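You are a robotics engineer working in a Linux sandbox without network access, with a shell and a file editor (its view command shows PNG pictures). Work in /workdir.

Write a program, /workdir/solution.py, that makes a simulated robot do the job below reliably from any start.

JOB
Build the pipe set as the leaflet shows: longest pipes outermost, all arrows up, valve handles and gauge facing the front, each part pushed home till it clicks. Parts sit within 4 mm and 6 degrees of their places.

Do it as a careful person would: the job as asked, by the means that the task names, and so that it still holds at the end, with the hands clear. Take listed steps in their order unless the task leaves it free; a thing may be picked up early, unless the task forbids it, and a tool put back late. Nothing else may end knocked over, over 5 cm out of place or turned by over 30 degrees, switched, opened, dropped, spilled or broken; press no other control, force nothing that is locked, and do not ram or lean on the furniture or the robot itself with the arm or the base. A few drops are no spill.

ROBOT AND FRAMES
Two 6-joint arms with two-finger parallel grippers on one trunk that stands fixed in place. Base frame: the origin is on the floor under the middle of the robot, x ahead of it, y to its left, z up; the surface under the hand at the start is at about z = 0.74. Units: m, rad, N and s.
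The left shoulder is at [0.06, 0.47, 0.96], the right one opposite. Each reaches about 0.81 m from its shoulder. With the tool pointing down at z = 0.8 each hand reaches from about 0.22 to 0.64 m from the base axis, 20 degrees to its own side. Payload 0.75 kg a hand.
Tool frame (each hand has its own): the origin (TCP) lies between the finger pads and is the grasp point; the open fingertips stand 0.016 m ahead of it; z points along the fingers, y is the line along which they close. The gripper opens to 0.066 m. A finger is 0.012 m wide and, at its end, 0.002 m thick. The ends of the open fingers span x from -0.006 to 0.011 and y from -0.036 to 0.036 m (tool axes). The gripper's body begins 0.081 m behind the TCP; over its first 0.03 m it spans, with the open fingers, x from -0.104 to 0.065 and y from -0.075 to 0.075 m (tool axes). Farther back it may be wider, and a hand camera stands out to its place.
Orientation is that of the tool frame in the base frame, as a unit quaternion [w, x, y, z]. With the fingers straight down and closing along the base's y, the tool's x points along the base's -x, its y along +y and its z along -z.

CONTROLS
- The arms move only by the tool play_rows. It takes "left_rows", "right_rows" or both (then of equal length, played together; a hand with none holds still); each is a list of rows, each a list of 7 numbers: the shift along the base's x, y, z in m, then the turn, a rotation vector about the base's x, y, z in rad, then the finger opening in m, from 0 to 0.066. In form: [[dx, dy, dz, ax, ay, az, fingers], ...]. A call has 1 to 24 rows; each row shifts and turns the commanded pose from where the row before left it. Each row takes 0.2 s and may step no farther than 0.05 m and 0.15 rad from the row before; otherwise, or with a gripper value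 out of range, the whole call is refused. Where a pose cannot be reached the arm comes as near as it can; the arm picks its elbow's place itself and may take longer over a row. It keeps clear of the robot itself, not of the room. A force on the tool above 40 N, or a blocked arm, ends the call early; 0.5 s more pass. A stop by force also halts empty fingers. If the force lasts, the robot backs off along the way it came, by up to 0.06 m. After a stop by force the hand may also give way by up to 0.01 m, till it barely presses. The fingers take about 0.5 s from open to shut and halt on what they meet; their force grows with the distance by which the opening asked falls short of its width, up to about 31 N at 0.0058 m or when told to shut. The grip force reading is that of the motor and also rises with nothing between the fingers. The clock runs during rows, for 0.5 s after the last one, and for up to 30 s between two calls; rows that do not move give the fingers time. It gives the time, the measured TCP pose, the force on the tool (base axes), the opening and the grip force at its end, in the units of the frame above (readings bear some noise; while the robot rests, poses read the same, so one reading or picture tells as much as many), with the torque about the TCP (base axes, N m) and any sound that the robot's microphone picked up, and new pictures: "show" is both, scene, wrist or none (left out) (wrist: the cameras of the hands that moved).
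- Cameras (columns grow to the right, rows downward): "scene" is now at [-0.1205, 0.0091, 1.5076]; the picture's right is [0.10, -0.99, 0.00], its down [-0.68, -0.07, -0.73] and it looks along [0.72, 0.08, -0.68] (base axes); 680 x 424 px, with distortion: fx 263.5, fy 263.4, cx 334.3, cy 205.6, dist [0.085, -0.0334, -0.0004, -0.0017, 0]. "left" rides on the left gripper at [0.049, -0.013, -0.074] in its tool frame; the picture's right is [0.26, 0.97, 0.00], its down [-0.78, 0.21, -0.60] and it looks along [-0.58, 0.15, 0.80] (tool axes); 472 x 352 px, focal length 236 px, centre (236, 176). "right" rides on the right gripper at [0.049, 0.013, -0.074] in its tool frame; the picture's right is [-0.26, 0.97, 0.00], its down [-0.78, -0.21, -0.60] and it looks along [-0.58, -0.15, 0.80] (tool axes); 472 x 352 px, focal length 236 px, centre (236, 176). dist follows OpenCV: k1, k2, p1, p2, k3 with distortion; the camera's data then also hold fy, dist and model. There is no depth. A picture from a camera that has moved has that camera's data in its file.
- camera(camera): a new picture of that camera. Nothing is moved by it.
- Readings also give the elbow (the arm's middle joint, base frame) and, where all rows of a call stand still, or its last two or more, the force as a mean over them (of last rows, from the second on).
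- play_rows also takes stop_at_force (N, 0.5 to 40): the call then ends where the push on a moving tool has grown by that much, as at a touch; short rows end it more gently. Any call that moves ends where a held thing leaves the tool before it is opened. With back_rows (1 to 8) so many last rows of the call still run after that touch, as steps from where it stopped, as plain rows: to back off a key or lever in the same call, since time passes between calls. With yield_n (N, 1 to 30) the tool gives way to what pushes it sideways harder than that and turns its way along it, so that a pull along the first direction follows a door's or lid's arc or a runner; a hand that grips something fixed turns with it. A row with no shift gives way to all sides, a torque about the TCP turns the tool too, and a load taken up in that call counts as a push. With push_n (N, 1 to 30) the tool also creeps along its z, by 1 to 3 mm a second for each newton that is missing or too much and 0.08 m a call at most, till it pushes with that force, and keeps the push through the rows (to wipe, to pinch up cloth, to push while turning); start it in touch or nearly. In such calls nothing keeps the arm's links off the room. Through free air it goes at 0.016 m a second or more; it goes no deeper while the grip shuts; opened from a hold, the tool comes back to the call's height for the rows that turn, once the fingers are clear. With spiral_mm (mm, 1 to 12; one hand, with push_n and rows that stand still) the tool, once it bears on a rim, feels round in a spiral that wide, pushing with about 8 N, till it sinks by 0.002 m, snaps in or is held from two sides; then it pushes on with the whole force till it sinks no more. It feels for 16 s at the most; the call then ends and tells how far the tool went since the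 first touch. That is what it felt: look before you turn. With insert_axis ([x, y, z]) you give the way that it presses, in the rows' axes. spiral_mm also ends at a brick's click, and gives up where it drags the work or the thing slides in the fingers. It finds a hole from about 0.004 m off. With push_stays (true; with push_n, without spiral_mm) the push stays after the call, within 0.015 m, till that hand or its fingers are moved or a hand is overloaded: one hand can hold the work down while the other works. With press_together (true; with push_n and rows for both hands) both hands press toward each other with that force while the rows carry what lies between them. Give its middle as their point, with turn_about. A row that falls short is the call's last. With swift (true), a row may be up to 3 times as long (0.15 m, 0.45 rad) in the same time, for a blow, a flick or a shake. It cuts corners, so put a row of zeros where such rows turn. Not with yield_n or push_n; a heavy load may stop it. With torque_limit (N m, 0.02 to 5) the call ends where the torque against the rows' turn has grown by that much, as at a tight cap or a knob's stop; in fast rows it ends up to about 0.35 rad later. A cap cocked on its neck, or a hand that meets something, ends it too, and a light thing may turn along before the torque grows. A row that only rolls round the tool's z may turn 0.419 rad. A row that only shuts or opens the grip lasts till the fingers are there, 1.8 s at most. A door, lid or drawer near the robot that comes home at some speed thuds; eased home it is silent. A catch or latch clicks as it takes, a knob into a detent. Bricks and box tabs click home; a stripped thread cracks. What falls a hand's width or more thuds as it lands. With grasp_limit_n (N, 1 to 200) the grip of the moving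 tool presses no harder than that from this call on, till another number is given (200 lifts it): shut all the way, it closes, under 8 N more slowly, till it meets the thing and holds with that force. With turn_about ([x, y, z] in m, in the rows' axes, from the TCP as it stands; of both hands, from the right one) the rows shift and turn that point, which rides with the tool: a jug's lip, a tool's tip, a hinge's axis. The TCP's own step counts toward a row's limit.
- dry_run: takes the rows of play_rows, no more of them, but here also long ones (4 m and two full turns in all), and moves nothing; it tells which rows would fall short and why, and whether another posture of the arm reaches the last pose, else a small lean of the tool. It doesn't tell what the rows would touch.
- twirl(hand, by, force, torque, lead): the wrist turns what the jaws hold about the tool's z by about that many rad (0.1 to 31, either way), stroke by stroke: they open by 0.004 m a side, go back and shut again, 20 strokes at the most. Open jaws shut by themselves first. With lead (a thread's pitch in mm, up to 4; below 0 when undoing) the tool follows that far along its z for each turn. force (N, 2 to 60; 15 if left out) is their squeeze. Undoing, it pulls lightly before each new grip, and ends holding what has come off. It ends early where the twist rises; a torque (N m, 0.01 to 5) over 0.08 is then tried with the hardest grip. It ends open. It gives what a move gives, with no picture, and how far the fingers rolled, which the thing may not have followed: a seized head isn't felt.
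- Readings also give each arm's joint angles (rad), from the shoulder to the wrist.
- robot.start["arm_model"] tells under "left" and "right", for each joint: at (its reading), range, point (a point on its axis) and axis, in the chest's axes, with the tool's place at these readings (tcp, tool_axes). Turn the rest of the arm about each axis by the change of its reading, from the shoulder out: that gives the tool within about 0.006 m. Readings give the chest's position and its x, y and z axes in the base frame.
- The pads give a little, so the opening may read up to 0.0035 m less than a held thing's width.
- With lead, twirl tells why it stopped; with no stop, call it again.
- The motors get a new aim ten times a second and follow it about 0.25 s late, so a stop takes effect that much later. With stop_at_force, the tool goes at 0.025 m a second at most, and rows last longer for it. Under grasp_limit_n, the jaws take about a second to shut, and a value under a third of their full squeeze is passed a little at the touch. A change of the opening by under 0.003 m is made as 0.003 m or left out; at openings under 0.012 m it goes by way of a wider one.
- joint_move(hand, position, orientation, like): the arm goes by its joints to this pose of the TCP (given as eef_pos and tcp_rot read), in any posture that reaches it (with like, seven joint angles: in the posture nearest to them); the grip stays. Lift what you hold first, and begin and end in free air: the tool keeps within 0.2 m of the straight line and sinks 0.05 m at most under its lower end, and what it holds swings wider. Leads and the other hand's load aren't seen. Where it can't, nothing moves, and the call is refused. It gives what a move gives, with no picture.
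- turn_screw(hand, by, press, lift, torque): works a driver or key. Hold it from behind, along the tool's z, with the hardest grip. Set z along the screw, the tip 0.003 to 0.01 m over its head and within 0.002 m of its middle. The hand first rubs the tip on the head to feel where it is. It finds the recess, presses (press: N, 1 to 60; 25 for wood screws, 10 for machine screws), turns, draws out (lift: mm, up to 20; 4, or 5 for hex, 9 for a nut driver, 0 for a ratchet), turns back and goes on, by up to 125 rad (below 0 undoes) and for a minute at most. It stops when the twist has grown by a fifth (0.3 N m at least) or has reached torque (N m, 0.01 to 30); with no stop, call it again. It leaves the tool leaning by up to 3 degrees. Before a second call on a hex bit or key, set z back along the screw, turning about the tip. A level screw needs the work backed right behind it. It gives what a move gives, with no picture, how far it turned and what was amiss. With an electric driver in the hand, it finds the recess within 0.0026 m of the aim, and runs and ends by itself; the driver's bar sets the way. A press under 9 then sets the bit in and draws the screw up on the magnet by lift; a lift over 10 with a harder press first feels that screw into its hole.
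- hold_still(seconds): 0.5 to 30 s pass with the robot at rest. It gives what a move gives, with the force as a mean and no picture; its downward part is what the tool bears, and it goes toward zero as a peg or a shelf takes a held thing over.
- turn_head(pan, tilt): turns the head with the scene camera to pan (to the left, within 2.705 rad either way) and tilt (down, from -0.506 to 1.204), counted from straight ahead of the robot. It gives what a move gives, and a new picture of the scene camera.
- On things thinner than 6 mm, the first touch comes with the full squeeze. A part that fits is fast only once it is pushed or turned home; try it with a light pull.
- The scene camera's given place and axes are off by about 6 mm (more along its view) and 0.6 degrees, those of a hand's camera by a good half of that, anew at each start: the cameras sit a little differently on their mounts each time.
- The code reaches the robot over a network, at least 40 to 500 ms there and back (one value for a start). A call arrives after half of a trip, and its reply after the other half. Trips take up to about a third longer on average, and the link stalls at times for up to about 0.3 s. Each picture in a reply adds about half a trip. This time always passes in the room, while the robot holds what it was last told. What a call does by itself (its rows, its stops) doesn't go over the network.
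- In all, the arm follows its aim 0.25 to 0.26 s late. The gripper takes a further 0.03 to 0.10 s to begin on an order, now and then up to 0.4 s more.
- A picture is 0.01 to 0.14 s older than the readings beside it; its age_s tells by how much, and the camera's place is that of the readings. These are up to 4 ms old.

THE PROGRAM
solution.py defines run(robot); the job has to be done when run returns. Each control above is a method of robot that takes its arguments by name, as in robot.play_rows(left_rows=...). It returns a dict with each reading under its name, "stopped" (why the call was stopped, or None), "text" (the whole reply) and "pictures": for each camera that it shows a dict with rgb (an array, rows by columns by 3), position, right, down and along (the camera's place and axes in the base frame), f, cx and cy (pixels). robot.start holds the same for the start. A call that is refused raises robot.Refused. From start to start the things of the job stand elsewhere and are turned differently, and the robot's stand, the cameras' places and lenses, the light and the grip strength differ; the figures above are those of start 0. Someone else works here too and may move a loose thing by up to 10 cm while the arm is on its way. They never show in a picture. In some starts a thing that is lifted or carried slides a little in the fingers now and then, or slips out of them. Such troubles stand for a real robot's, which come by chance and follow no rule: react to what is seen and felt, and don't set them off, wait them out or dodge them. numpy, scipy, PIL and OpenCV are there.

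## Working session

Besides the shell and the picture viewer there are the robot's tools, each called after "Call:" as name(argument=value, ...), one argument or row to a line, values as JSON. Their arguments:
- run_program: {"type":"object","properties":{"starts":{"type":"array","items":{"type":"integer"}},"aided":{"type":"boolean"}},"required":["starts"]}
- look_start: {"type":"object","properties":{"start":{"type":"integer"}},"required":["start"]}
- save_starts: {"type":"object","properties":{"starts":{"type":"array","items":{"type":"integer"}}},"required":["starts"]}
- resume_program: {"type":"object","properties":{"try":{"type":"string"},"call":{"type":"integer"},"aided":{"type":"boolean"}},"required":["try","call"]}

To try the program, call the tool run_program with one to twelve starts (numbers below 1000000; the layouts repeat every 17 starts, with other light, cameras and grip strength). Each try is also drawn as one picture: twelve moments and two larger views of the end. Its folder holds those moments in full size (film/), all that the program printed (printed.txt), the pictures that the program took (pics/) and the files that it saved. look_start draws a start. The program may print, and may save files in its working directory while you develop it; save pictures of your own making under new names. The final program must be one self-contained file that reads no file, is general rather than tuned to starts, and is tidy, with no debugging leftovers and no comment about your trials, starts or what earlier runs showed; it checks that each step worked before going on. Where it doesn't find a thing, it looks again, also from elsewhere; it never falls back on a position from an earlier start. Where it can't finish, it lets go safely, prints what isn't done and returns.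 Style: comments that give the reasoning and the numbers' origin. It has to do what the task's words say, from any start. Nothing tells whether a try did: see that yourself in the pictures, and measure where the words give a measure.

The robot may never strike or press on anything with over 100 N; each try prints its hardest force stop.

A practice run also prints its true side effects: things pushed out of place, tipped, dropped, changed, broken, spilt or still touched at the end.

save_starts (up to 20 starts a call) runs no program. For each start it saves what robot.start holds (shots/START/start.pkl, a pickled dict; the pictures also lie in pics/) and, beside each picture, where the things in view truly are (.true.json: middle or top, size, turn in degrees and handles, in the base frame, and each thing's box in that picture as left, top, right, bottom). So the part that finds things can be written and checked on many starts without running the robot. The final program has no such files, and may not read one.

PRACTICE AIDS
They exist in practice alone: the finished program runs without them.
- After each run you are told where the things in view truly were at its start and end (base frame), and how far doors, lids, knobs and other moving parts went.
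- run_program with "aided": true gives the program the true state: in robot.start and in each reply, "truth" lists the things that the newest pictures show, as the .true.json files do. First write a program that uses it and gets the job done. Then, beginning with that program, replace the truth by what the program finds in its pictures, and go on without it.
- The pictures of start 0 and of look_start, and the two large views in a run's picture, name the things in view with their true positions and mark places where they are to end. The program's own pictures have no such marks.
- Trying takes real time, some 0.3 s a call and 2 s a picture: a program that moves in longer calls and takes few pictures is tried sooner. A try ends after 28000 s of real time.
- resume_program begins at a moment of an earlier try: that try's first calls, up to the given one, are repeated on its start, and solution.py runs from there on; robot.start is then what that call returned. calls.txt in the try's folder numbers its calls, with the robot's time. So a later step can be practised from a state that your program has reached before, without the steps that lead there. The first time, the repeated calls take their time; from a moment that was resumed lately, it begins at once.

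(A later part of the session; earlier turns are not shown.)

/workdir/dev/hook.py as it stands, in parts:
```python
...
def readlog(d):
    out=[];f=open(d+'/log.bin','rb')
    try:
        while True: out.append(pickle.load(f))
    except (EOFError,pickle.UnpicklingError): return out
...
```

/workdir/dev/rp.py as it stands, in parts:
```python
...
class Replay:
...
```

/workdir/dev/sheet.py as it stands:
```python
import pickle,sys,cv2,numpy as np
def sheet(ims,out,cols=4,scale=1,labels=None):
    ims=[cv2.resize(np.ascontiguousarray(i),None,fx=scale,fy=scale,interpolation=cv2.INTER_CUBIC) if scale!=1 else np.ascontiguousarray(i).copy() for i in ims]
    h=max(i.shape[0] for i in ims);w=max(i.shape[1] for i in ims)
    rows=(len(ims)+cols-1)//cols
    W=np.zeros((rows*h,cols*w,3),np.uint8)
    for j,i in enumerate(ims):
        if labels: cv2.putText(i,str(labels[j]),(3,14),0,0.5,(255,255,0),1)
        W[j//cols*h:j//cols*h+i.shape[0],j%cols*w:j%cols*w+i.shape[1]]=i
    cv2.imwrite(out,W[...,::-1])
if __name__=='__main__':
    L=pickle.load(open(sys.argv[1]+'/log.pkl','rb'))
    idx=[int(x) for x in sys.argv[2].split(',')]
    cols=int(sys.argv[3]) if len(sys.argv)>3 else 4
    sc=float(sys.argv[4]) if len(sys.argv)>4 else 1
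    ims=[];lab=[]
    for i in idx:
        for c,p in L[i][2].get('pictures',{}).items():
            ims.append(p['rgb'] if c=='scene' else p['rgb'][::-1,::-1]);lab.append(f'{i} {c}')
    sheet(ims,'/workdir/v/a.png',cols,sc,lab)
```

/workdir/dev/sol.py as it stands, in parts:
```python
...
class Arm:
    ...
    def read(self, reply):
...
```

View /workdir/v/a.png

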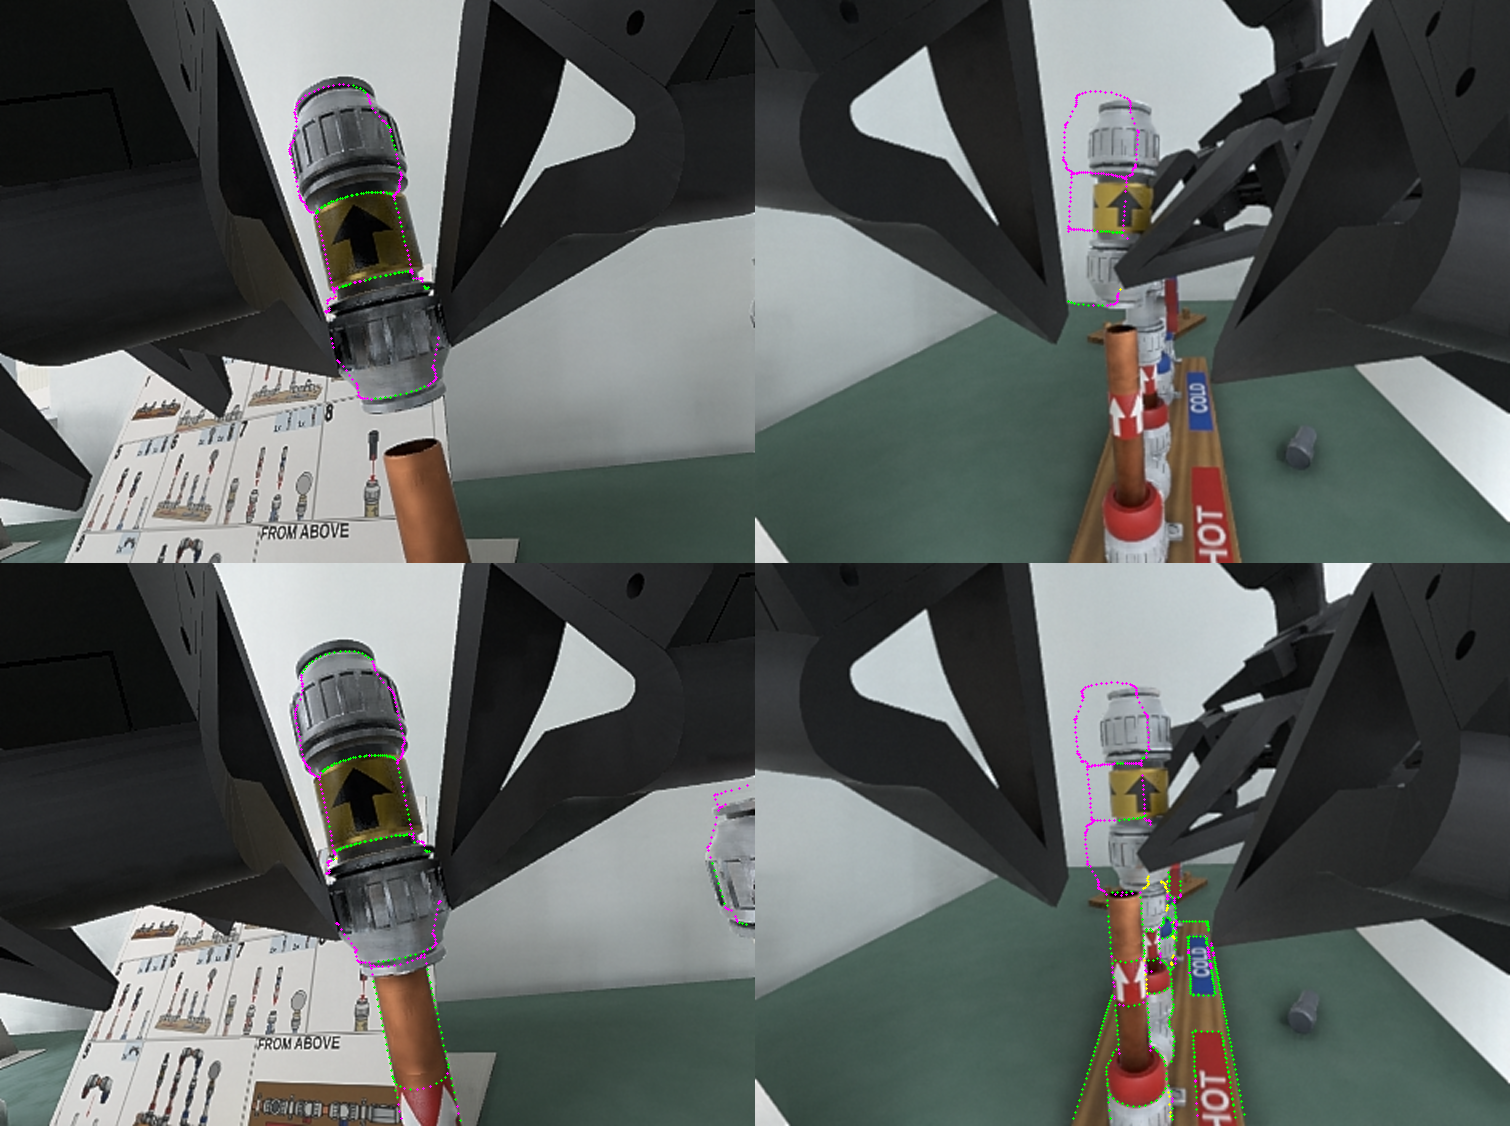

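```bash
cd /workdir; sed -n 1,290p dev/s/p2_shapes.py | sed -n 150,290p; cat dev/s/pb_job.py
```

```text
    def __init__(self, solids, twins=(), flip=None, signs=None):
        self.solids, self.flip, self.signs = solids, None, None
        points, normals, materials = (np.concatenate(x) for x in zip(*(s.skin(SKIN_GAP * MM) for s in solids)))
        bare = ~np.any([s.contains(points + normals * 0.02 * MM) for s in solids], 0)
        self.points, self.normals, self.materials = points[bare], normals[bare], materials[bare]
        self.centre = (self.points.min(0) + self.points.max(0)) / 2
        self.radius, self.area = norm(self.points - self.centre).max(), bare.sum() * SKIN_GAP ** 2
        self.twins = [self.turned(turn) for turn in twins]
        if flip is not None:
            self.flip = self.turned(np.pi * flip)
        if signs:
            marked = box(*signs, OTHER).contains(self.points)
            self.signs, self.sign_normals = self.points[marked], self.normals[marked]

    def turned(self, turn):
        return moved(np.eye(4), np.r_[0, 0, 0, turn], self.centre * Z)


PIPE_RADIUS = 7.5
DEPTH = 27     # how far a pipe is in a socket when it has clicked
BEND = 38      # from a socket's mouth to the middle of its tee or elbow
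PITCH = 90     # from one socket of the board to the next
RUN_Y, RUN_Z = 5, 37  # the axis of the pipe runs on the board
BOARD_HALF = np.array([205, 50]) * MM


def socket(mouth, inward, length=27.5, nut=WHITE):
    """A push-fit end: dark bore, collet, ribbed nut, and the fitting's body as far as length."""
    rows = [(-0.05, 0, 7.7, 7.7, BORE), (0, 2, 11, 11, WHITE), (2, 2.8, 9.7, 9.7, WHITE),
            (2.8, 11, 10.8, 14.4, nut), (11, 24.5, 14.8, 14.8, nut), (24.5, 27.5, 13.7, 13.7, WHITE)]
    return Lathe(rows + [(27.5, length, 11.3, 11.3, WHITE)] * (length > 27.5), mouth, inward)


def knee(at):
    """The ball at the corner of an elbow."""
    z = np.array([-11.2, -8, -3, 3, 8, 11.2])
    r = np.sqrt(11.3 ** 2 - z ** 2)
    return Lathe(np.c_[z[:-1], z[1:], r[:-1], r[1:], np.full(5, WHITE)], at)


def rod(start, end, radius, material):
    axis = np.subtract(end, start)
    return Lathe([(0, norm(axis), radius, radius, material)], start, axis)


def board_solids():
    """x runs from HOT to COLD, and the labels are at the front, which is -y."""
    solids = [box((-205, 205), (-50, 50), (0, 18), WOOD)]
    for side, colour in ((-1, RED), (1, BLUE)):
        def run(x, z=RUN_Z):
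            return side * x, RUN_Y, z
        solids += [box((side * 25, side * 155), (-45, -23), (18, 18.2), colour), knee(run(45)),
                   socket(run(45 + BEND), -side * X, BEND), socket(run(135 - BEND), side * X, BEND),
                   socket(run(135 + BEND), -side * X, BEND), rod(run(83), run(97), PIPE_RADIUS, COPPER),
                   rod(run(173), run(205), PIPE_RADIUS, COPPER)]
        solids += [socket(run(x, RUN_Z + BEND), -Z, BEND) for x in (45, 135)]
        solids += [Hull([(side * x + dx, RUN_Y + s * y, z) for dx in (-5, 5) for s in (-1, 1)
                         for y, z in ((9.5, 18), (9.5, 41), (4, 46.5))], WHITE) for x in (90, 186)]
    return solids


def pipe_solids(length, body, tape):
    r, cuts = PIPE_RADIUS, (0, length - 51, length - 30, length)
    bore = 6.8 if body == COPPER else 5.3
    return [Lathe([(a, b, r, r, m) for a, b, m in zip(cuts, cuts[1:], (body, tape, body))]
                  + [(-0.05, length + 0.05, bore, bore, BORE)])]


def cover_solids(colour):
    return [Lathe([(0, 7.5, 14.2, 14.2, colour), (7.5, 13, 14.2, 11.2, colour), (-0.05, 13.05, 7.9, 7.9, BORE)])]


def valve_solids(colour):
    head, shaft = [(-9.5, 42), (9.5, 42), (0, 56)], list(itertools.product((-4.3, 4.3), (20, 42)))
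    return [socket((0, 0, 0), Z, 38), socket((0, 0, 76), -Z, 38), rod((0, 0, 38), (0, -17, 38), 8, WHITE),
            *(Hull([(x, y, z) for x, z in outline for y in (-24, -17)], colour) for outline in (head, shaft))]


def check_valve_solids():
    return [socket((0, 0, 0), Z, 30), socket((0, 0, 82), -Z, 30), rod((0, 0, 30), (0, 0, 52), 11.4, YELLOW)]


def gauge_solids():
    return [socket((0, 0, 0), Z, 33), Lathe([(33, 43, 9.5, 9.5, YELLOW), (43, 54, 6, 6, YELLOW)]),
            rod((0, -12.5, 77.3), (0, 11.5, 77.3), 24.1, WHITE)]


def plug_solids():
    return [Lathe([(0, 30, PIPE_RADIUS, PIPE_RADIUS, GREY), (30, 48, 9.4, 9.4, GREY)])]


def bridge_solids():
    solids = [rod((-7, 0, BEND), (7, 0, BEND), PIPE_RADIUS, COPPER)]
    for side, colour in ((-1, RED), (1, BLUE)):
        solids += [socket((side * 45, 0, 0), Z, BEND, colour), socket((side * 7, 0, BEND), side * X, BEND),
                   knee((side * 45, 0, BEND))]
    return solids


def pipe_stand_solids():
    return [box((-98, 98), (-55.5, 55.5), (0, 26), WOOD)]


def peg_board_solids():
    pegs = ((-72, -42), (-3.5, -42), (64, -42), (-73, 42), (16, 42), (75, 42))
    return [box((-100, 100), (-67.5, 67.5), (0, 12), WOOD), *(rod((*p, 12), (*p, 32), 6, WOOD) for p in pegs)]


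# A finger, by slices along the tool's z: z, x from, x to, and how far its inner and outer faces
# lie beyond half the opening. From the task's figures and the other hand's view of it.
FINGER = np.array([(16, -1, 8, 0, 2), (0, -7, 12, 0.5, 9), (-17.5, -14, 16, 2, 17), (-37.5, -24, 24, 4.5, 25),
                   (-52, -29, 28, 6, 28), (-72, -23, 21, 6, 28)])
# The rest of the hand as boxes: cross bar, motor, the big and the small camera, wrist.
HAND_BOXES = [((-37, 21), (-76, 76), (-96, -72)), ((-42, 14), (-24, 24), (-135, -96)),
              ((-122, -42), (-26, 26), (-138, -96)), ((21, 63), (-25, 25), (-92, -70)),
              ((-26, 26), (-26, 26), (-205, -135))]
FINGERS = [[Hull([(x, side * y, z) for z, *s in FINGER for x in s[:2] for y in s[2:]], ROBOT)] for side in (-1, 1)]
HAND_SOLIDS = [box(*b, ROBOT) for b in HAND_BOXES]


def finger_balls():
    """Balls (centre, radius) that fill the finger on the +y side."""
    balls = []
    for z in (14.5, 11, 7, 2, -4, -11, -19, -29, -41, -54, -66):
        x0, x1, y0, y1 = (np.interp(-z, -FINGER[:, 0], FINGER[:, k]) for k in range(1, 5))
        r = (y1 - y0) / 2
        balls += [(x, y0 + r, z, r) for x in np.linspace(x0 + 0.8 * r, x1 - 0.8 * r, 3)]
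    return np.array(balls) * MM


def box_balls(sides):
    """Balls that fill a box, a little proud of its faces so as to cover most of its corners."""
    r = min(b - a for a, b in sides) / 2
    grid = [np.linspace(a + r, b - r, int(np.ceil((b - a - 2 * r) / (1.5 * r))) + 1) for a, b in sides]
    return np.array([(*c, 1.2 * r) for c in itertools.product(*grid)]) * MM


FINGER_BALLS, BODY_BALLS = finger_balls(), np.vstack([box_balls(b) for b in HAND_BOXES])
# ----------------------------------------------------------------------------------------------
# The job.
# ----------------------------------------------------------------------------------------------

NUT, WAIST = 29.6, 22.6  # across a fitting's ribbed nut, and across its body
COVER_FOOT = 22.5        # where a cover comes to rest, counted from the foot of its pipe
ROUND_Z, ROUND_X = spin(2, TURNS) @ Y, spin(0, TURNS) @ Y


def on_axis(lines, *rows):
    """Sites to grip on a part's own axis, from rows of height, width and cost."""
    return [((0, 0, height), lines, width, cost) for height, width, cost in rows]


def pipe(name, length, body, tape, base, seat):
    # The tape of the shortest pipes is in their middle, so only its arrows tell which end is up.
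    arrows = dict(flip=Y, signs=((-9, 9), (-9, 9), (length - 39.5, length - 33)))
    shape = Shape(pipe_solids(length, body, tape), **arrows if length < 90 else dict(twins=[np.pi * Y]))
    # Held near its middle, a pipe does not swing in the fingers.
    sites = on_axis([Y], *((h, 2 * PIPE_RADIUS, ((h - 0.6 * length) / 35) ** 2) for h in range(length - 12, 20, -11)))
    return Part(name, shape, tape, sites=sites, base=base, seat=pose(np.array(seat) * MM))


def top_of(thing):
    """Where, on its axis, the next part's foot comes to lie: a socket's depth below its top."""
    return np.array([0, 0, round(2 * thing.shape.centre[2] / MM) - DEPTH])


def pipe_set():
    """The board, the two holders, and the parts in the leaflet's order."""
    board = Part("board", Shape(board_solids(), [np.pi * Z]), front=True, flat=True,
                 sites=[((x, RUN_Y, RUN_Z + BEND - 18), ROUND_Z, NUT, 0) for x in (-PITCH / 2, PITCH / 2)])
    holders = [Thing("pipe stand", Shape(pipe_stand_solids()), flat=True),
               Thing("peg board", Shape(peg_board_solids(), [np.pi * Z]), flat=True)]

    def fitting(name, shape, key, base, sites, front=False):
        return Part(name, shape, key, front, sites=sites, base=base, seat=pose(top_of(base) * MM))

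    risers = [pipe(name, length, body, tape, board, (x * PITCH, RUN_Y, RUN_Z + BEND - DEPTH))
              for name, length, body, tape, x in (
                  ("red taped copper pipe", 94, COPPER, RED, -0.5), ("blue taped copper pipe", 82, COPPER, BLUE, 0.5),
                  ("long copper pipe", 118, COPPER, RED, -1.5), ("long plastic pipe", 118, WHITE, BLUE, 1.5))]
    rings = {colour: Shape(cover_solids(colour), [np.pi * Y]) for colour in (RED, BLUE)}
    covers = [Part("collet cover on the " + riser.name, rings[riser.key], riser.key,
                   sites=on_axis([Y], (6, 29, 0), (8, 29, 0.2)), base=riser, seat=pose(COVER_FOOT * MM * Z),
                   travel=(top_of(riser)[2] + DEPTH - COVER_FOOT) * MM) for riser in risers]
    rolls = [a * DEG * Z for a in (-90, -60, -30, 30, 60, 90)]
    body = on_axis(ROUND_Z, (18, NUT, 0.3), (38, WAIST, 0), (58, NUT, 0.2)) + [((0, -6.3, 38), [Y, -Y], 35.3, 1.5)]
    valves = [fitting(name, Shape(valve_solids(riser.key), rolls, Y), riser.key, riser, body, front=True)
              for name, riser in zip(("red service valve", "blue service valve"), risers)]
    check = fitting("check valve", Shape(check_valve_solids(), flip=Y, signs=((-13, 13), (-13, 13), (42, 49))),
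                    YELLOW, risers[2], on_axis([Y], (18, NUT, 0.3), (41, WAIST, 0), (64, NUT, 0.3)))
    # Held by its flat faces, the gauge squares up to the fingers.
    dial = Shape(gauge_solids(), rolls[1:], Z, ((-15, 15), (-14, -12), (62, 92)))
    faces = [((0, -0.5, height), [Y, -Y], 25, 0) for height in (70, 84)]
    gauge = fitting("gauge", dial, YELLOW, risers[3], on_axis(ROUND_Z, (18, NUT, 1.5), (40, 20, 2.5)) + faces, front=True)
    uppers = [pipe("red taped plastic pipe", 82, WHITE, RED, valves[0], top_of(valves[0])),
              pipe("blue taped plastic pipe", 94, WHITE, BLUE, valves[1], top_of(valves[1]))]
    plug = fitting("blanking plug", Shape(plug_solids(), [np.pi * Y]), GREY, check,
                   on_axis([Y], (38, 20, 0), (42, 20, 0.2), (16, 15, 0.5)) + on_axis([Z, -Z], (24, 48, 2)))
    nuts = [((x, 0, 12), ROUND_Z, NUT, 2) for x in (-45, 45)] + [
        ((side * x, 0, BEND), ROUND_X, NUT, cost) for side in (-1, 1) for x, cost in ((17, 0.8), (23, 0))]
    bridge = fitting("test link", Shape(bridge_solids()), RED, uppers[0], nuts, front=True)
    bridge.seat[0, 3] = PITCH / 2 * MM
    return board, holders, [*risers, *covers, *valves, check, gauge, *uppers, plug, bridge]


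def run(robot):
    fitter = Fitter(robot)
    try:
        fitter.build()
    except Trouble as trouble:
        print("Stopped: %s." % trouble)
    finally:
        fitter.withdraw()
    for part in fitter.parts:
        if part.parent is not part.base:
            print("Not done: the %s is not fitted." % part.name)
        elif part.off is not None and (norm(part.off[:3]) > 4 * MM or norm(part.off[3:]) > 6 * DEG):
            print("In doubt: the %s clicked, but looks %.0f mm and %.0f degrees off."
                  % (part.name, norm(part.off[:3]) / MM, norm(part.off[3:]) / DEG))
    print("%d of %d parts have clicked home." % (sum(p.parent is p.base for p in fitter.parts), len(fitter.parts)))
```

```bash
cd /workdir; cat dev/s/p4_views.py
```

```text
# ----------------------------------------------------------------------------------------------
# Pictures of the hand cameras, and the calibration of both arms from them.
# ----------------------------------------------------------------------------------------------

TABLE_Z = 0.74
LINK = [rod((0, 0, -20), (0, 0, 320), 30, ROBOT)]
# How far off the joint readings, then the camera's place and axes on the hand, are expected to be.
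ARM_ERRORS = np.r_[np.array([2, 1, 1, 5, 2, 2]) * DEG, np.array([4, 2, 4]) * MM, [0.005] * 3]


# The looks of each material, from pictures in various light: log red / green, log blue / green and
# log brightness; then their spread in saturation, hue and brightness.
LOOKS = np.array([(0, 0, 0, 0.035, 0.028, 0.3), (0.25, -0.335, 4.55, 0.055, 0.028, 0.3),
                  (-0.005, 0.02, 5.05, 0.028, 0.024, 0.3), (0.49, -0.42, 4.25, 0.14, 0.06, 0.38),
                  (0.9, -0.045, 4.45, 0.2, 0.05, 0.3), (-0.31, 0.52, 4.5, 0.15, 0.06, 0.3),
                  (0.19, -0.76, 4.4, 0.17, 0.06, 0.45), (-0.04, 0.055, 4.5, 0.025, 0.022, 0.25),
                  (0, 0, 3.0, 0.25, 0.25, 0.35), (0, 0, 3.75, 0.03, 0.03, 0.22)])


class Palette:
    """Tells materials by their colour in one camera.

    The fingers are a neutral black and always in view, so they show the cast of the light. The
    table's colour is whatever most of the table shows.
    """

    def __init__(self):
        self.fingers, self.tables = [], []

    def features(self, colour):
        colour = colour * (32 / np.mean(self.fingers, 0)).astype(np.float32)
        red, green, blue = np.moveaxis(np.log(colour + 12), -1, 0)
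        return np.stack([red - green, blue - green, np.log(colour.mean(-1) + 12)], -1)

    def learn(self, view):
        colour, rays = view.blocks(8).reshape(-1, 3), view.rays(view.grid(8).reshape(-1, 2))
        which = cast(view.eye, rays, view.robot)[2]
        fingers = colour[(which == 0) | (which == 1)]
        self.fingers.append(fingers[fingers.sum(1) <= np.median(fingers.sum(1))].mean(0))
        spot = view.eye + rays * (TABLE_Z - view.eye[2]) / np.minimum(rays[:, 2:], -1e-3)
        self.tables.append(colour[(which < 0) & (abs(spot[:, 0] - 0.42) < 0.15) & (abs(spot[:, 1]) < 0.55)])
        table = self.features(np.vstack(self.tables[:12]))
        for _ in range(3):
            off = norm(table[:, :2] - np.median(table[:, :2], 0))
            table = table[off <= np.quantile(off, 0.65)]
        self.looks = LOOKS.astype(np.float32)
        self.looks[TABLE, :3] = np.median(table, 0)

    def likeness(self, colour):
        """For each colour, the chance of each material; the last is anything else."""
        a, b, light = np.moveaxis(self.features(colour)[..., None, :] - self.looks[:, :3], -1, 0)
        hue, spreads = np.arctan2(self.looks[:, 1], self.looks[:, 0]), self.looks[:, 3:].T
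        far = (((a * np.cos(hue) + b * np.sin(hue)) / spreads[0]) ** 2
               + ((b * np.cos(hue) - a * np.sin(hue)) / spreads[1]) ** 2 + (light / spreads[2]) ** 2)
        chance = np.insert((1 + far / 7) ** -5 / spreads.prod(0), OTHER, 4, -1)  # a bell with long tails
        return chance / chance.sum(-1, keepdims=True)


def robot_solids(side, q, width):
    """An arm as (solids, pose) pairs, for casting rays."""
    joints, _, T = chain(side, q)
    links = [(LINK, pose(joints[k], along(joints[k + 1] - joints[k]))) for k in (1, 2)]
    return [(FINGERS[0], T @ pose(-Y * width / 2)), (FINGERS[1], T @ pose(Y * width / 2)), (HAND_SOLIDS, T), *links]


class View:
    """A picture, with how both arms stood when it was taken."""

    def __init__(self, picture, arm, other):
        self.rgb, self.f = picture["rgb"], picture["f"]
        self.size = np.array(self.rgb.shape[1::-1])
        self.middle = np.array([picture["cx"], picture["cy"]]) - 0.5  # pixel centres at whole numbers
        self.arm, self.stood = arm, {a: (a.reading, a.width) for a in (arm, other)}
        self.shift = np.zeros(6)  # what its own hand is off by beyond that, about the camera
        self.place()
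        arm.palette.learn(self)

    def place(self):
        """Work out the poses of the camera and the arms from their errors as they are known now."""
        q = {arm: reading + arm.errors[:6] for arm, (reading, _) in self.stood.items()}
        self.tools = {arm: tool_pose(arm.side, q[arm]) for arm in q}
        off = moved(np.eye(4), self.shift, apply(self.tools[self.arm], self.arm.camera()[:3, 3]))
        self.robot = [(solids, off @ T if arm is self.arm else T)
                      for arm in q for solids, T in robot_solids(arm.side, q[arm], self.stood[arm][1])]
        tool = self.tools[self.arm] = off @ self.tools[self.arm]
        self.T = tool @ self.arm.camera()  # finer than the picture's own data, which are rounded to 1 mm
        # How the camera shifts and turns with each of its arm's errors.
        self.response = np.hstack([jacobian(self.arm.side, q[self.arm], self.eye), np.kron(np.eye(2), tool[:3, :3])])

    @property
    def eye(self):
        return self.T[:3, 3]

    def project(self, points):
        """Pixels of points; those behind the camera fall far outside the picture."""
        p = (points - self.eye) @ self.T[:3, :3]
        return np.where(p[..., 2:] > 0.02, p[..., :2] / np.maximum(p[..., 2:], 0.02) * self.f + self.middle, -999)

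    def rays(self, pixels):
        return unit(np.insert((pixels - self.middle) / self.f, 2, 1, -1)) @ self.T[:3, :3].T

    def inside(self, pixels, margin=0):
        return ((pixels >= margin) & (pixels <= self.size - 1 - margin)).all(-1)

    def grid(self, step):
        """The middles of square blocks of that many pixels, by row and column."""
        return np.stack(np.meshgrid(*(np.arange(n // step) for n in self.size)), -1) * step + (step - 1) / 2

    def blocks(self, step):
        """The mean colour of those blocks."""
        return cv2.resize(self.rgb, tuple(self.size // step), interpolation=cv2.INTER_AREA).astype(np.float32)

    def robot_mask(self):
        """The pixels that show the robot, with a margin."""
        pixels = self.grid(4)
        hit = cast(self.eye, self.rays(pixels.reshape(-1, 2)), self.robot)[2] >= 0
        wide = cv2.dilate(hit.reshape(pixels.shape[:2]).astype(np.uint8), np.ones((3, 3)))
        return cv2.resize(wide, tuple(self.size), interpolation=cv2.INTER_NEAREST) > 0


def matched_rays(views):
    """Rows: the numbers of two views, and the rays (camera axes) in which both see one feature."""
    sift, features, rows = cv2.SIFT_create(contrastThreshold=0.02, enable_precise_upscale=True), [], []
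    for view in views:
        grey = cv2.cvtColor(view.rgb, cv2.COLOR_RGB2GRAY)
        spots, looks = sift.detectAndCompute(grey, (~view.robot_mask()).astype(np.uint8))
        looks = np.ones((0, 128)) if looks is None else looks
        rays = np.insert((np.reshape([s.pt for s in spots], (-1, 2)) - view.middle) / view.f, 2, 1, 1)
        features.append((rays, unit(np.sqrt(looks))))
    for a, b in itertools.combinations([k for k, (rays, _) in enumerate(features) if len(rays) > 12], 2):
        alike = features[a][1] @ features[b][1].T
        best, gap = alike.argmax(1), 1 - np.partition(alike, -2, 1)[:, -2:]
        sure = (gap[:, 1] < 0.64 * gap[:, 0]) & (alike.argmax(0)[best] == np.arange(len(best)))
        A, B = features[a][0][sure], features[b][0][best[sure]]
        if len(A) >= 12:
            good = cv2.findEssentialMat(A[:, :2], B[:, :2], np.eye(3), cv2.RANSAC, 0.99, 1 / views[a].f, 200)[1]
            if good is not None and good.sum() >= max(12, 0.3 * len(A)):
                rows.append(np.c_[np.tile([a, b], (len(A), 1)), A, B][good[:, 0] > 0])
    if not rows:
        raise Trouble("the pictures have nothing in common")
    return np.vstack(rows)


def calibrate(arms, views):
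    """Find the arms' errors for which the rays to the same feature meet.

    Returns the information matrix of the errors, in units of ARM_ERRORS.
    """
    rows = matched_rays(views)
    a, b = rows[:, :2].T.astype(int)
    _, pair, count = np.unique(a * len(views) + b, return_inverse=True, return_counts=True)
    noise = 0.3 * np.sqrt(1 + count[pair] / 6)  # pixels; the matches of one pair share their errors
    for scale in (20, 10, 5, 3, 2, 1, 0.7, 0.7, 0.7):
        T, response = np.array([v.T for v in views]), np.array([error_response(arms, v) for v in views])
        A, B = (T[a, :3, :3] @ rows[:, 2:5, None])[..., 0], (T[b, :3, :3] @ rows[:, 5:, None])[..., 0]
        base = T[b, :3, 3] - T[a, :3, 3]
        across, by_a, by_b = np.cross(A, B), np.cross(B, base), np.cross(base, A)
        per_pixel = np.hypot(*(norm((g[:, None] @ T[k, :3, :2])[:, 0]) for g, k in ((by_a, a), (by_b, b)))) / views[0].f
        miss = (base * across).sum(1) / per_pixel
        # The scale of the base line drops out of a miss in pixels, hence the term along it.
        by_base = across - unit(base) * (unit(base) * across).sum(1)[:, None]
        J = (np.c_[-by_base, np.cross(A, by_a)][:, None] @ response[a]
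             + np.c_[by_base, np.cross(B, by_b)][:, None] @ response[b])[:, 0] / per_pixel[:, None]
        weight = 1 / (noise * max(1, scale / 2)) ** 2 / (1 + (miss / scale) ** 2)
        known = (J.T * weight) @ J + np.eye(24)
        so_far = np.concatenate([arm.errors / ARM_ERRORS for arm in arms])
        correct(arms, views, -np.linalg.solve(known, J.T @ (weight * miss) + so_far))
    return known


def error_response(arms, view):
    """How a camera moves with the errors of both arms, in units of ARM_ERRORS."""
    return np.hstack([view.response * ARM_ERRORS * (arm is view.arm) for arm in arms])


def correct(arms, views, change):
    for arm, part in zip(arms, change.reshape(2, 12)):
        arm.errors = arm.errors + part * ARM_ERRORS
    for view in views:
        view.place()
```

```bash
cd /workdir; sed -n 1,150p dev/s/p2_shapes.py | head -40; sed -n 30,80p dev/ds.py; python3 - <<'E'
import sys;sys.path.insert(0,'dev')
import hook
L=hook.readlog('runs/019_start25')
for x in L:
    if x[0]==437:
        for t in x[3]['truth']:
            if 'check' in t['name'] or 'board' in t['name']: print(t)
E
```

```text
# ----------------------------------------------------------------------------------------------
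# Shapes. Everything is made of turned and of convex solids, given in mm as measured in close-up
# pictures. They serve to recognise things, to fit their edges and to keep clear of them.
# ----------------------------------------------------------------------------------------------

TABLE, WOOD, WHITE, COPPER, RED, BLUE, YELLOW, GREY, BORE, ROBOT, OTHER = range(11)


class Lathe:
    """A turned solid. Rows: from z, to z, radius there, radius here, material."""

    def __init__(self, rows, at=(0, 0, 0), axis=Z):
        self.T = pose(np.array(at) * MM, along(axis))
        rows = np.array(rows, float)
        self.z0, self.z1, self.r0, self.r1 = rows[:, :4].T * MM
        self.material = rows[:, 4].astype(int)
        self.slope = (self.r1 - self.r0) / (self.z1 - self.z0)
        low, high = self.z0.min(), self.z1.max()
        self.centre = apply(self.T, Z * (low + high) / 2)
        self.radius = np.hypot((high - low) / 2, max(self.r0.max(), self.r1.max()))
        self.circles = sorted(set(zip(np.r_[self.z0, self.z1], np.r_[self.r0, self.r1])))

    def cast(self, eye, rays):
        """Distance and material of the first hit of each ray."""
        o, d = (eye - self.T[:3, 3]) @ self.T[:3, :3], rays @ self.T[:3, :3]
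        dz, r = d[:, 2:] + 1e-12, self.r0 + self.slope * (o[2] - self.z0)
        dd, od, oo = (d[:, :2] ** 2).sum(1)[:, None], (d[:, :2] @ o[:2])[:, None], o[:2] @ o[:2]
        a, b = dd - (self.slope * dz) ** 2, od - r * self.slope * dz
        disc = b * b - a * (oo - r * r)
        t = (-b - np.sqrt(np.maximum(disc, 0))) / (a + 1e-15)
        z = o[2] + t * dz
        t = np.where((disc > 0) & (z >= self.z0) & (z <= self.z1) & (t > 0), t, np.inf)
        cap = (np.where(dz > 0, self.z0, self.z1) - o[2]) / dz
        on_cap = (oo + 2 * cap * od + cap * cap * dd < np.where(dz > 0, self.r0, self.r1) ** 2) & (cap > 0)
        t = np.where(on_cap, cap, t)
        return t.min(1), self.material[t.argmin(1)]

    def edges(self, eye, gap):
        """Points and tangents of all rims, and of the flanks as they are seen from the eye."""
        o, points, tangents = (eye - self.T[:3, 3]) @ self.T[:3, :3], [], []
    for v in V: v.place()
    return rig,V,H
def truths(V):
    tr={}
    for v in V:
        for t in v.truth or []: tr[t['name']+str(t['centre'])]=t
    return list(tr.values())
def overlay(v,scene,wanted=None,scale=2,box=None,gap=2,flip=True):
    P,u,n,a,b,o=outline(v,wanted or scene,scene,gap)
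    im=cv2.resize(v.rgb,None,fx=scale,fy=scale,interpolation=cv2.INTER_CUBIC)
    for x in (u+.5)*scale-.5: im[int(round(x[1])),int(round(x[0]))]=(255,0,255);im[int(round(x[1])),int(round(x[0]))+1]=(255,0,255)
    if box is not None:
        c,r=box;c=np.round((v.project(c)+.5)*scale).astype(int);r=int(r*scale)
        im=np.pad(im,((1000,1000),(1000,1000),(0,0)))[c[1]+1000-r:c[1]+1000+r,c[0]+1000-r:c[0]+1000+r]
    return im[::-1,::-1] if flip else im
COL=np.array([(0,110,0),(230,150,40),(255,255,255),(130,50,10),(255,0,0),(0,0,255),(255,255,0),(130,130,170),(0,0,0),(90,0,90),(255,150,200)])
def classes(v): return (v.arm.palette.likeness(v.rgb.astype(np.float32))@COL).astype(np.uint8)[::-1,::-1]
def rectify(v,T,x,z,y=0,k=6):
    """Picture resampled on the plane y=const of frame T; x,z ranges in mm."""
    X_,Z_=np.meshgrid(np.arange(x[0],x[1],1/k),np.arange(z[1],z[0],-1/k))
    P=apply(T,np.stack([X_,0*X_+y,Z_],-1).reshape(-1,3)*MM);u=v.project(P).reshape(*X_.shape,2).astype(np.float32)
    return cv2.remap(v.rgb,u,None,cv2.INTER_CUBIC)
def ticks(im,x,z,k=6,step=10):
    im=np.ascontiguousarray(im)
    for a in range(-200,200,step):
        if x[0]<=a<x[1]: c=int((a-x[0])*k);im[::4,c]=(0,255,255);cv2.putText(im,str(a),(c+1,im.shape[0]-3),0,.35,(0,255,255))
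        if z[0]<a<=z[1]: r=int((z[1]-a)*k);im[r,::4]=(0,255,255);cv2.putText(im,str(a),(1,r-1),0,.35,(0,255,255))
    return im
def world(k,things):
    L=pickle.load(open(f'/workdir/runs/{RUNS[k]}/log.pkl','rb'))
    w=World(Fake(L[0][2]),things);V=[]
    for n,kw,r in L[1:]:
        if 'left_eef_pos' in r: w.note(r)
        for c,p in (r.get('pictures') or {}).items():
            a=w.arms[c=='right'];v=View(p,a,w.other(a));v.truth=r.get('truth');V.append(v)
    return w,V
def topview(w,k=500):
    im=np.zeros((int(.85*k),int(1.7*k),3),np.uint8)+40
    px=lambda P:(np.clip(((.95-P[:,0])*k).astype(int),0,im.shape[0]-1),np.clip(((.85-P[:,1])*k).astype(int),0,im.shape[1]-1))
    P=w.strange[np.argsort(w.strange[:,2])]
    for p in P:
        r,c=px(p[None]);cv2.circle(im,(int(c[0]),int(r[0])),3,[int(x) for x in cv2.applyColorMap(np.uint8([[(p[2]-.74)*600]]),cv2.COLORMAP_JET)[0,0,::-1]],-1)
    for t in w.scene:
        P=apply(t.pose(),t.shape.points);o=np.argsort(P[:,2]);r,c=px(P[o])
        for a in (0,-1): im[r+a,c]=im[r+a,c-1]=COL[t.shape.materials[o]]
    return im
{'name': 'riser board', 'centre': [0.466, 0.006, 0.777], 'size': [0.41, 0.1, 0.075], 'yaw': -87.0, 'tilt': 0, 'foot_top_z': [0.74, 0.815]}
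{'name': 'check valve', 'centre': [0.455, 0.137, 0.95], 'size': [0.03, 0.03, 0.082], 'yaw': -28.0, 'tilt': 1, 'foot_top_z': [0.909, 0.992]}
```

```bash
cd /workdir/dev; python3 - <<'E'
import hook
L=hook.readlog('../runs/019_start26')
seen={}
for x in L:
    for t in x[3].get('truth') or []: seen[t['name']]=t
for t in seen.values(): print(t)
E
cat s/p6_find.py | sed -n 150,235p
```

```text
{'name': 'riser board', 'centre': [0.457, -0.04, 0.777], 'size': [0.41, 0.1, 0.075], 'yaw': -4.0, 'tilt': 0, 'foot_top_z': [0.74, 0.815]}
{'name': 'red taped copper pipe', 'centre': [0.412, -0.032, 0.835], 'size': [0.015, 0.015, 0.094], 'yaw': -164.0, 'tilt': 0, 'foot_top_z': [0.788, 0.882]}
{'name': 'blue taped copper pipe', 'centre': [0.502, -0.038, 0.829], 'size': [0.015, 0.015, 0.082], 'yaw': 174.0, 'tilt': 0, 'foot_top_z': [0.788, 0.87]}
{'name': 'long copper pipe', 'centre': [0.323, -0.027, 0.847], 'size': [0.015, 0.015, 0.118], 'yaw': -101.0, 'tilt': 0, 'foot_top_z': [0.788, 0.906]}
{'name': 'long plastic pipe', 'centre': [0.592, -0.044, 0.847], 'size': [0.015, 0.015, 0.118], 'yaw': -54.0, 'tilt': 0, 'foot_top_z': [0.788, 0.906]}
{'name': 'red collet cover', 'centre': [0.412, -0.032, 0.817], 'size': [0.029, 0.029, 0.013], 'yaw': -21.0, 'tilt': 0, 'foot_top_z': [0.81, 0.823]}
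{'name': 'blue collet cover', 'centre': [0.592, -0.044, 0.817], 'size': [0.029, 0.029, 0.013], 'yaw': -111.0, 'tilt': 0, 'foot_top_z': [0.81, 0.823]}
{'name': 'red service valve', 'centre': [0.413, -0.037, 0.893], 'size': [0.03, 0.039, 0.076], 'yaw': 1.0, 'tilt': 0, 'foot_top_z': [0.855, 0.931]}
{'name': 'blue service valve', 'centre': [0.502, -0.043, 0.881], 'size': [0.03, 0.039, 0.076], 'yaw': -1.0, 'tilt': 0, 'foot_top_z': [0.843, 0.919]}
{'name': 'check valve', 'centre': [0.323, -0.027, 0.92], 'size': [0.03, 0.03, 0.082], 'yaw': -120.0, 'tilt': 0, 'foot_top_z': [0.879, 0.961]}
{'name': 'push-on gauge', 'centre': [0.592, -0.044, 0.93], 'size': [0.049, 0.03, 0.102], 'yaw': 0.0, 'tilt': 0, 'foot_top_z': [0.879, 0.981]}
{'name': 'red taped plastic pipe', 'centre': [0.413, -0.032, 0.945], 'size': [0.015, 0.015, 0.082], 'yaw': -1.0, 'tilt': 0, 'foot_top_z': [0.904, 0.986]}
{'name': 'blue taped plastic pipe', 'centre': [0.502, -0.038, 0.939], 'size': [0.015, 0.015, 0.094], 'yaw': 135.0, 'tilt': 0, 'foot_top_z': [0.892, 0.986]}
{'name': 'grey blanking plug', 'centre': [0.323, -0.027, 0.958], 'size': [0.02, 0.02, 0.048], 'yaw': 60.0, 'tilt': 0, 'foot_top_z': [0.934, 0.982]}
    return abs(above - below) / (above + below + 30) @ weight, weight.sum()


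def agreement(view, thing, poses, scene):
    """How well the colours round a thing are explained, pixel by pixel, with it at each of the poses."""
    radius = 1.1 * thing.shape.radius * view.f / norm(thing.centre(view) - view.eye)
    step = np.ceil(radius / 40)
    around = np.mgrid[-radius:radius:step, -radius:radius:step].reshape(2, -1).T
    pixels = (view.project(thing.centre(view)) + around[norm(around) < radius]).round().astype(int)
    pixels = pixels[view.inside(pixels)]
    fitness = np.log(view.arm.palette.likeness(view.rgb[pixels[:, 1], pixels[:, 0]].astype(np.float32)) @ LOOKS_LIKE.T)
    rays = view.rays(pixels)
    depth, material, _ = cast(view.eye, rays, [(t.shape.solids, t.pose(view)) for t in scene if t is not thing] + view.robot)
    hits = [cast(view.eye, rays, [(thing.shape.solids, thing.frame(view) @ local)]) for local in poses]
    shown = [np.where(far < depth, its, material) for far, its, _ in hits]
    return fitness[np.arange(len(rays)), shown].sum(1) * step ** 2


def turn_right_way(views, thing, scene):
    """Some parts have much the same outline both ways round; their arrows, dial or handle tell which it is."""
    if thing.shape.flip is None:
        return
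    poses = [thing.local, thing.local @ thing.shape.flip]
    if thing.clues is None:
        # A dial that lies face down is not seen at all, and then the plain back has to tell.
        thing.clues = np.array([(0.5 * PLAIN, 0.5)] * 2)
    for view in views:
        if thing.shape.signs is None:
            thing.clues[:, 0] += agreement(view, thing, poses, scene)
        else:
            thing.clues += [busyness(view, thing, local, scene) for local in poses]
    worth = thing.clues[:, 0] / thing.clues[:, 1]
    if thing.shape.signs is not None:
        worth *= [1 + (T[2, 2] > 0.9) for T in thing.frame() @ poses]  # things seldom stand on their heads
    LOG('      way round', thing.name, (worth * 100 if thing.shape.signs is not None else worth[0] - worth[1]), 'FLIPPED' * int(worth[1] > worth[0]))  #D
    if worth[1] > worth[0]:
        thing.local, thing.clues = poses[1], thing.clues[::-1]


def best_twin(views, thing, scene, reach=6):
    """Fit the thing as it is, as each of its twins and upright, and keep the best."""
    starts, tried = [thing.local @ twin for twin in (np.eye(4), *thing.shape.twins)], []
    ups = [np.sign(T[2, 2]) * (abs(T[2, 2]) > 0.55) for T in starts]  # what is not lying stands straight
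    for T, up in [*zip(starts, ups)] + [(starts[0], 1)] * (1 not in ups):
        thing.local = moved(T, np.r_[0, 0, 0, turn_between(T[:3, 2], up * Z)], apply(T, thing.middle))
        freedom = leave([8, 8, 0], [0, 0, 3]) if thing.flat else leave(4, [1, 1, 10] if up else 8)
        tried.append((support(fit(views, {thing: freedom}, scene, reach)[thing]) + 0.1 * up, thing.local))
    thing.local = max(tried, key=lambda t: t[0])[1]


def support(tally):
    """The share of a thing's edges that were found; a few points alone don't count for much."""
    return tally[0] / (tally[1] + 12)


def find(views, table, scene, missing):
    """Look for the missing things, best guess first; each that is found explains its pixels."""
    evidence, found, refuted = Evidence(views, table, scene), [], {t: [np.zeros(3)] for t in missing}
    # First the wooden things, then the parts by their key colours, then by any colour, as the key may be hidden.
    for flat, colours in ((True, ()),) * 2 + ((False, ()),) * 2 + ((False, (WHITE, COPPER, RED, BLUE, YELLOW, GREY)),) * 2:
        sought = {t: (colours or (t.key,), 0.09 if flat else 0.017) for t in missing if t.flat == flat and t not in found}
        spots = {kind: [(s, evidence.best_views(s)) for s in evidence.spots(*kind)] for kind in set(sought.values())}
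        guesses = [guess for t, kind in sought.items() for guess in evidence.guesses(
            t, kind[0], [spot for spot in spots[kind] if (norm(refuted[t] - spot[0]) < 0.03).sum() < 3])]
        while guesses:
            gains = [evidence.rate(t.shape, T[None], pictures, 400)[0] / t.shape.area for t, T, pictures in guesses]
            best = np.argmax([g * t.shape.area for g, (t, _, _) in zip(gains, guesses)])
            thing, T, pictures = guesses.pop(best)
            if gains[best] < 0.06:
                continue
            thing.attach(table, T)
            known = [*scene, *found, thing]
            best_twin([views[k] for k in pictures], thing, known, 12 if flat else 6)
            share = support(fit(views, {thing: leave([4, 4, 0], [0, 0, 2]) if flat else leave(2, 2)}, known, 4)[thing])
            # Things neither sink into the table nor hover; that tells long pipes from short ones in the stand.
            lowest = apply(thing.local, thing.shape.points)[:, 2].min()
            if share > (0.6 if flat else 0.48) and -8 * MM < lowest < (24 * MM if share < 0.7 or lowest < 45 * MM else 1):
                found.append(thing)
                thing.clues = None
                turn_right_way(views, thing, known)
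                evidence.add(thing)
                guesses = [guess for guess in guesses if guess[0] is not thing]
            else:
                LOG('      reject', thing.name, thing.centre() / MM, gains[best], share, lowest / MM) if share > .42 else 0  #D
                refuted[thing].append(thing.centre())
                thing.local = None
```

```bash
cd /workdir/dev; python3 - <<'E'
s=open('t28.py').read()
s=s.replace("        R=Replay(L,c['ck'],10**6)","        while not os.path.exists(f'/workdir/runs/{run}/ck{c[\"ck\"]}.pkl'): c['ck']-=1\n        R=Replay(L,c['ck'],10**6)")
s=s.replace("        arm=[a for a in w.arms if a.held][0];","        if not any(a.held for a in w.arms): continue\n        arm=[a for a in w.arms if a.held][0];")
open('t28.py','w').write(s)
E
time OMP_NUM_THREADS=1 python3 t28.py '019_*'
```

```text
multiprocessing.pool.RemoteTraceback: 
"""
Traceback (most recent call last):
  File "/workdir/dev/t28.py", line 53, in job
    w.line_up(arms,part)
    ~~~~~~~~~^^^^^^^^^^^
  File "/workdir/dev/sol.py", line 1991, in line_up
    LOG('    miss', miss(part) / leave(1, 1))  #D
    ~~~^^^^^^^^^^^^^^^^^^^^^^^^^^^^^^^^^^^^^^
  File "/workdir/dev/t28.py", line 40, in log
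    t,fresh=tr(R.L,R.n,TN[i],part.centre());b,_=tr(R.L,R.n,'riser board',0)
    ^^^^^^^
TypeError: cannot unpack non-iterable NoneType object
"""

The above exception was the direct cause of the following exception:

Traceback (most recent call last):
  File "/workdir/dev/t28.py", line 61, in <module>
    res=sum(mp.Pool(2).map(job,runs,1),[]) if len(runs)>1 else job(runs[0])
            ~~~~~~~~~~~~~~^^^^^^^^^^^^
TypeError: cannot unpack non-iterable NoneType object

real	1m50.733s
user	3m33.624s
sys	0m2.427s
```

```bash
cd /workdir/dev; python3 - <<'E'
import hook
L=hook.readlog('../runs/019_start28')
seen={}
for x in L:
    for t in x[3].get('truth') or []: seen[t['name']]=t
print(list(seen))
print([x[0] for x in L if any('link' in t['name'] or 'brid' in t['name'] for t in x[3].get('truth') or [])][-20:])
print(list(seen.values())[-3:])
E
```

```text
['riser board', 'red taped copper pipe', 'blue taped copper pipe', 'long copper pipe', 'long plastic pipe', 'red collet cover', 'blue collet cover', 'red service valve', 'blue service valve', 'check valve', 'push-on gauge', 'red taped plastic pipe', 'blue taped plastic pipe', 'grey blanking plug']
[]
[{'name': 'red taped plastic pipe', 'centre': [0.506, 0.072, 0.945], 'size': [0.015, 0.015, 0.082], 'yaw': -88.0, 'tilt': 0, 'foot_top_z': [0.904, 0.986]}, {'name': 'blue taped plastic pipe', 'centre': [0.508, -0.018, 0.939], 'size': [0.015, 0.015, 0.094], 'yaw': -82.0, 'tilt': 0, 'foot_top_z': [0.892, 0.986]}, {'name': 'grey blanking plug', 'centre': [0.503, 0.162, 0.958], 'size': [0.02, 0.02, 0.048], 'yaw': -169.0, 'tilt': 0, 'foot_top_z': [0.934, 0.982]}]
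```

```bash
cd /workdir/dev; sed -i "s/        if not re.search(os.environ.get('ONLY',''),c\['name'\]): continue/        if not re.search(os.environ.get('ONLY',''),c['name']) or 'link' in c['name']: continue/" t28.py; time OMP_NUM_THREADS=1 python3 t28.py '019_*' 2>&1 | tail -60
```

```text
 0 red taped copper pipe  n 10 lat med 0.7 max 1.3 >2: 0  z 0.0±0.0 tilt 0.1±0.8 yaw 0.0±0.0 max 0.0
 1 blue taped copper pipe n 10 lat med 0.9 max 1.3 >2: 0  z 0.0±0.0 tilt 0.0±0.5 yaw 0.0±0.0 max 0.0
 2 long copper pipe       n 10 lat med 0.9 max 3.5 >2: 3  z 0.0±0.0 tilt -0.7±0.7 yaw 0.0±0.0 max 0.0
 3 long plastic pipe      n 11 lat med 1.0 max 1.5 >2: 0  z 0.0±0.0 tilt 0.3±0.3 yaw 0.0±0.0 max 0.0
 4 red collet cover       n 11 lat med 0.7 max 1.5 >2: 0  z -1.6±0.5 tilt -1.5±1.1 yaw 0.0±0.0 max 0.0
 5 blue collet cover      n 10 lat med 0.6 max 0.9 >2: 0  z -1.8±0.6 tilt -0.4±0.9 yaw 0.0±0.0 max 0.0
 6 red collet cover       n  9 lat med 0.7 max 1.9 >2: 0  z -1.5±0.8 tilt -0.2±0.9 yaw 0.0±0.0 max 0.0
 7 blue collet cover      n 16 lat med 0.5 max 1.3 >2: 0  z -1.5±0.7 tilt -0.4±0.8 yaw 0.0±0.0 max 0.0
 8 red service valve      n 11 lat med 0.8 max 1.9 >2: 0  z -0.3±0.6 tilt -0.0±0.5 yaw -0.5±1.4 max 4.3
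 9 blue service valve     n 11 lat med 0.8 max 1.7 >2: 0  z -0.4±0.4 tilt -0.1±0.4 yaw -0.1±1.4 max 3.1
10 check valve            n 18 lat med 1.0 max 9.8 >2: 3  z -0.5±0.7 tilt -1.0±1.5 yaw 0.0±0.0 max 0.0
11 push-on gauge          n 10 lat med 2.2 max 3.4 >2: 7  z -0.1±0.8 tilt -2.4±2.3 yaw -0.1±3.0 max 5.7
12 red taped plastic pipe n  8 lat med 0.6 max 1.5 >2: 0  z 2.0±0.3 tilt -0.8±0.5 yaw 0.0±0.0 max 0.0
13 blue taped plastic pip n  8 lat med 1.3 max 2.6 >2: 2  z 1.3±0.5 tilt -0.8±1.2 yaw 0.0±0.0 max 0.0
14 grey blanking plug     n  8 lat med 0.8 max 1.4 >2: 0  z 0.3±0.9 tilt -0.5±0.8 yaw 0.0±0.0 max 0.0
19 134 140 long copper pipe  cams 2 [2.1 1.8 0. ] tilt -1.1 yaw 0.0
19 249 258 blue collet cover  cams 2 [-0.3  0.6 -1.5] tilt -2.7 yaw 0.0
19 410 422 check valve  cams 2 [ 1.2 -2.6 -2.4] tilt -0.9 yaw 0.0
19 448 453 push-on gauge  cams 2 [-0.8 -1.7 -0.2] tilt -2.7 yaw -3.9
20 237 242 red collet cover  cams 2 [-0.7 -0.7 -0.6] tilt -2.7 yaw 0.0
20 499 510 check valve rim cams 2 [-0.9 -0.3 -1.5] tilt -2.8 yaw 0.0
20 560 565 push-on gauge  cams 2 [-1.  -2.5  1. ] tilt -2.5 yaw -3.3
24 553 560 push-on gauge click cams 2 [ 2.   0.8 -0.8] tilt -3.7 yaw 5.7
24 566 586 push-on gauge rim cams 2 [ 3.3 -0.4 -0.8] tilt -8.7 yaw 2.6
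24 632 638 push-on gauge  cams 2 [-3.2  0.1 -0.1] tilt -1.1 yaw 1.6
24 695 703 blue taped plastic pipe  cams 2 [ 0.3 -2.2  0.6] tilt -0.1 yaw 0.0
25 429 437 check valve rim cams 2 [ 9.1  3.7 -0.5] tilt -0.6 yaw 0.0
25 440 462 check valve rim cams 2 [ 2.7  1.5 -0.4] tilt -3.4 yaw 0.0
25 611 617 blue taped plastic pipe  cams 2 [ 2.4 -1.   0.5] tilt -3.6 yaw 0.0
26 356 367 red service valve short cams 2 [-0.7  0.3  0.1] tilt 0.2 yaw -4.3
26 542 550 blue service valve  cams 2 [-0.2  0.1 -0.1] tilt -0.6 yaw -3.1
26 790 797 push-on gauge  cams 2 [-1.2 -3.2 -1.2] tilt -0.9 yaw -1.4
27 93 101 long copper pipe  cams 2 [2.4 0.5 0. ] tilt -1.8 yaw 0.0
27 404 409 push-on gauge  cams 2 [-1.2 -1.9  1. ] tilt -1.4 yaw -2.1
28 424 438 push-on gauge  cams 2 [ 0.1  0.1 -0.8] tilt -0.6 yaw 2.9
29 103 113 long copper pipe  cams 2 [3.1 1.6 0. ] tilt -1.7 yaw 0.0
29 165 177 red collet cover  cams 2 [-0.2  0.3 -1.8] tilt -3.1 yaw 0.0
29 500 510 check valve rim cams 2 [-0.7  0.8 -0.1] tilt -4.2 yaw 0.0
29 513 527 check valve  cams 2 [-0.7  0.2  0.1] tilt -3.8 yaw 0.0
real	1m37.219s
user	3m7.711s
sys	0m2.331s
```

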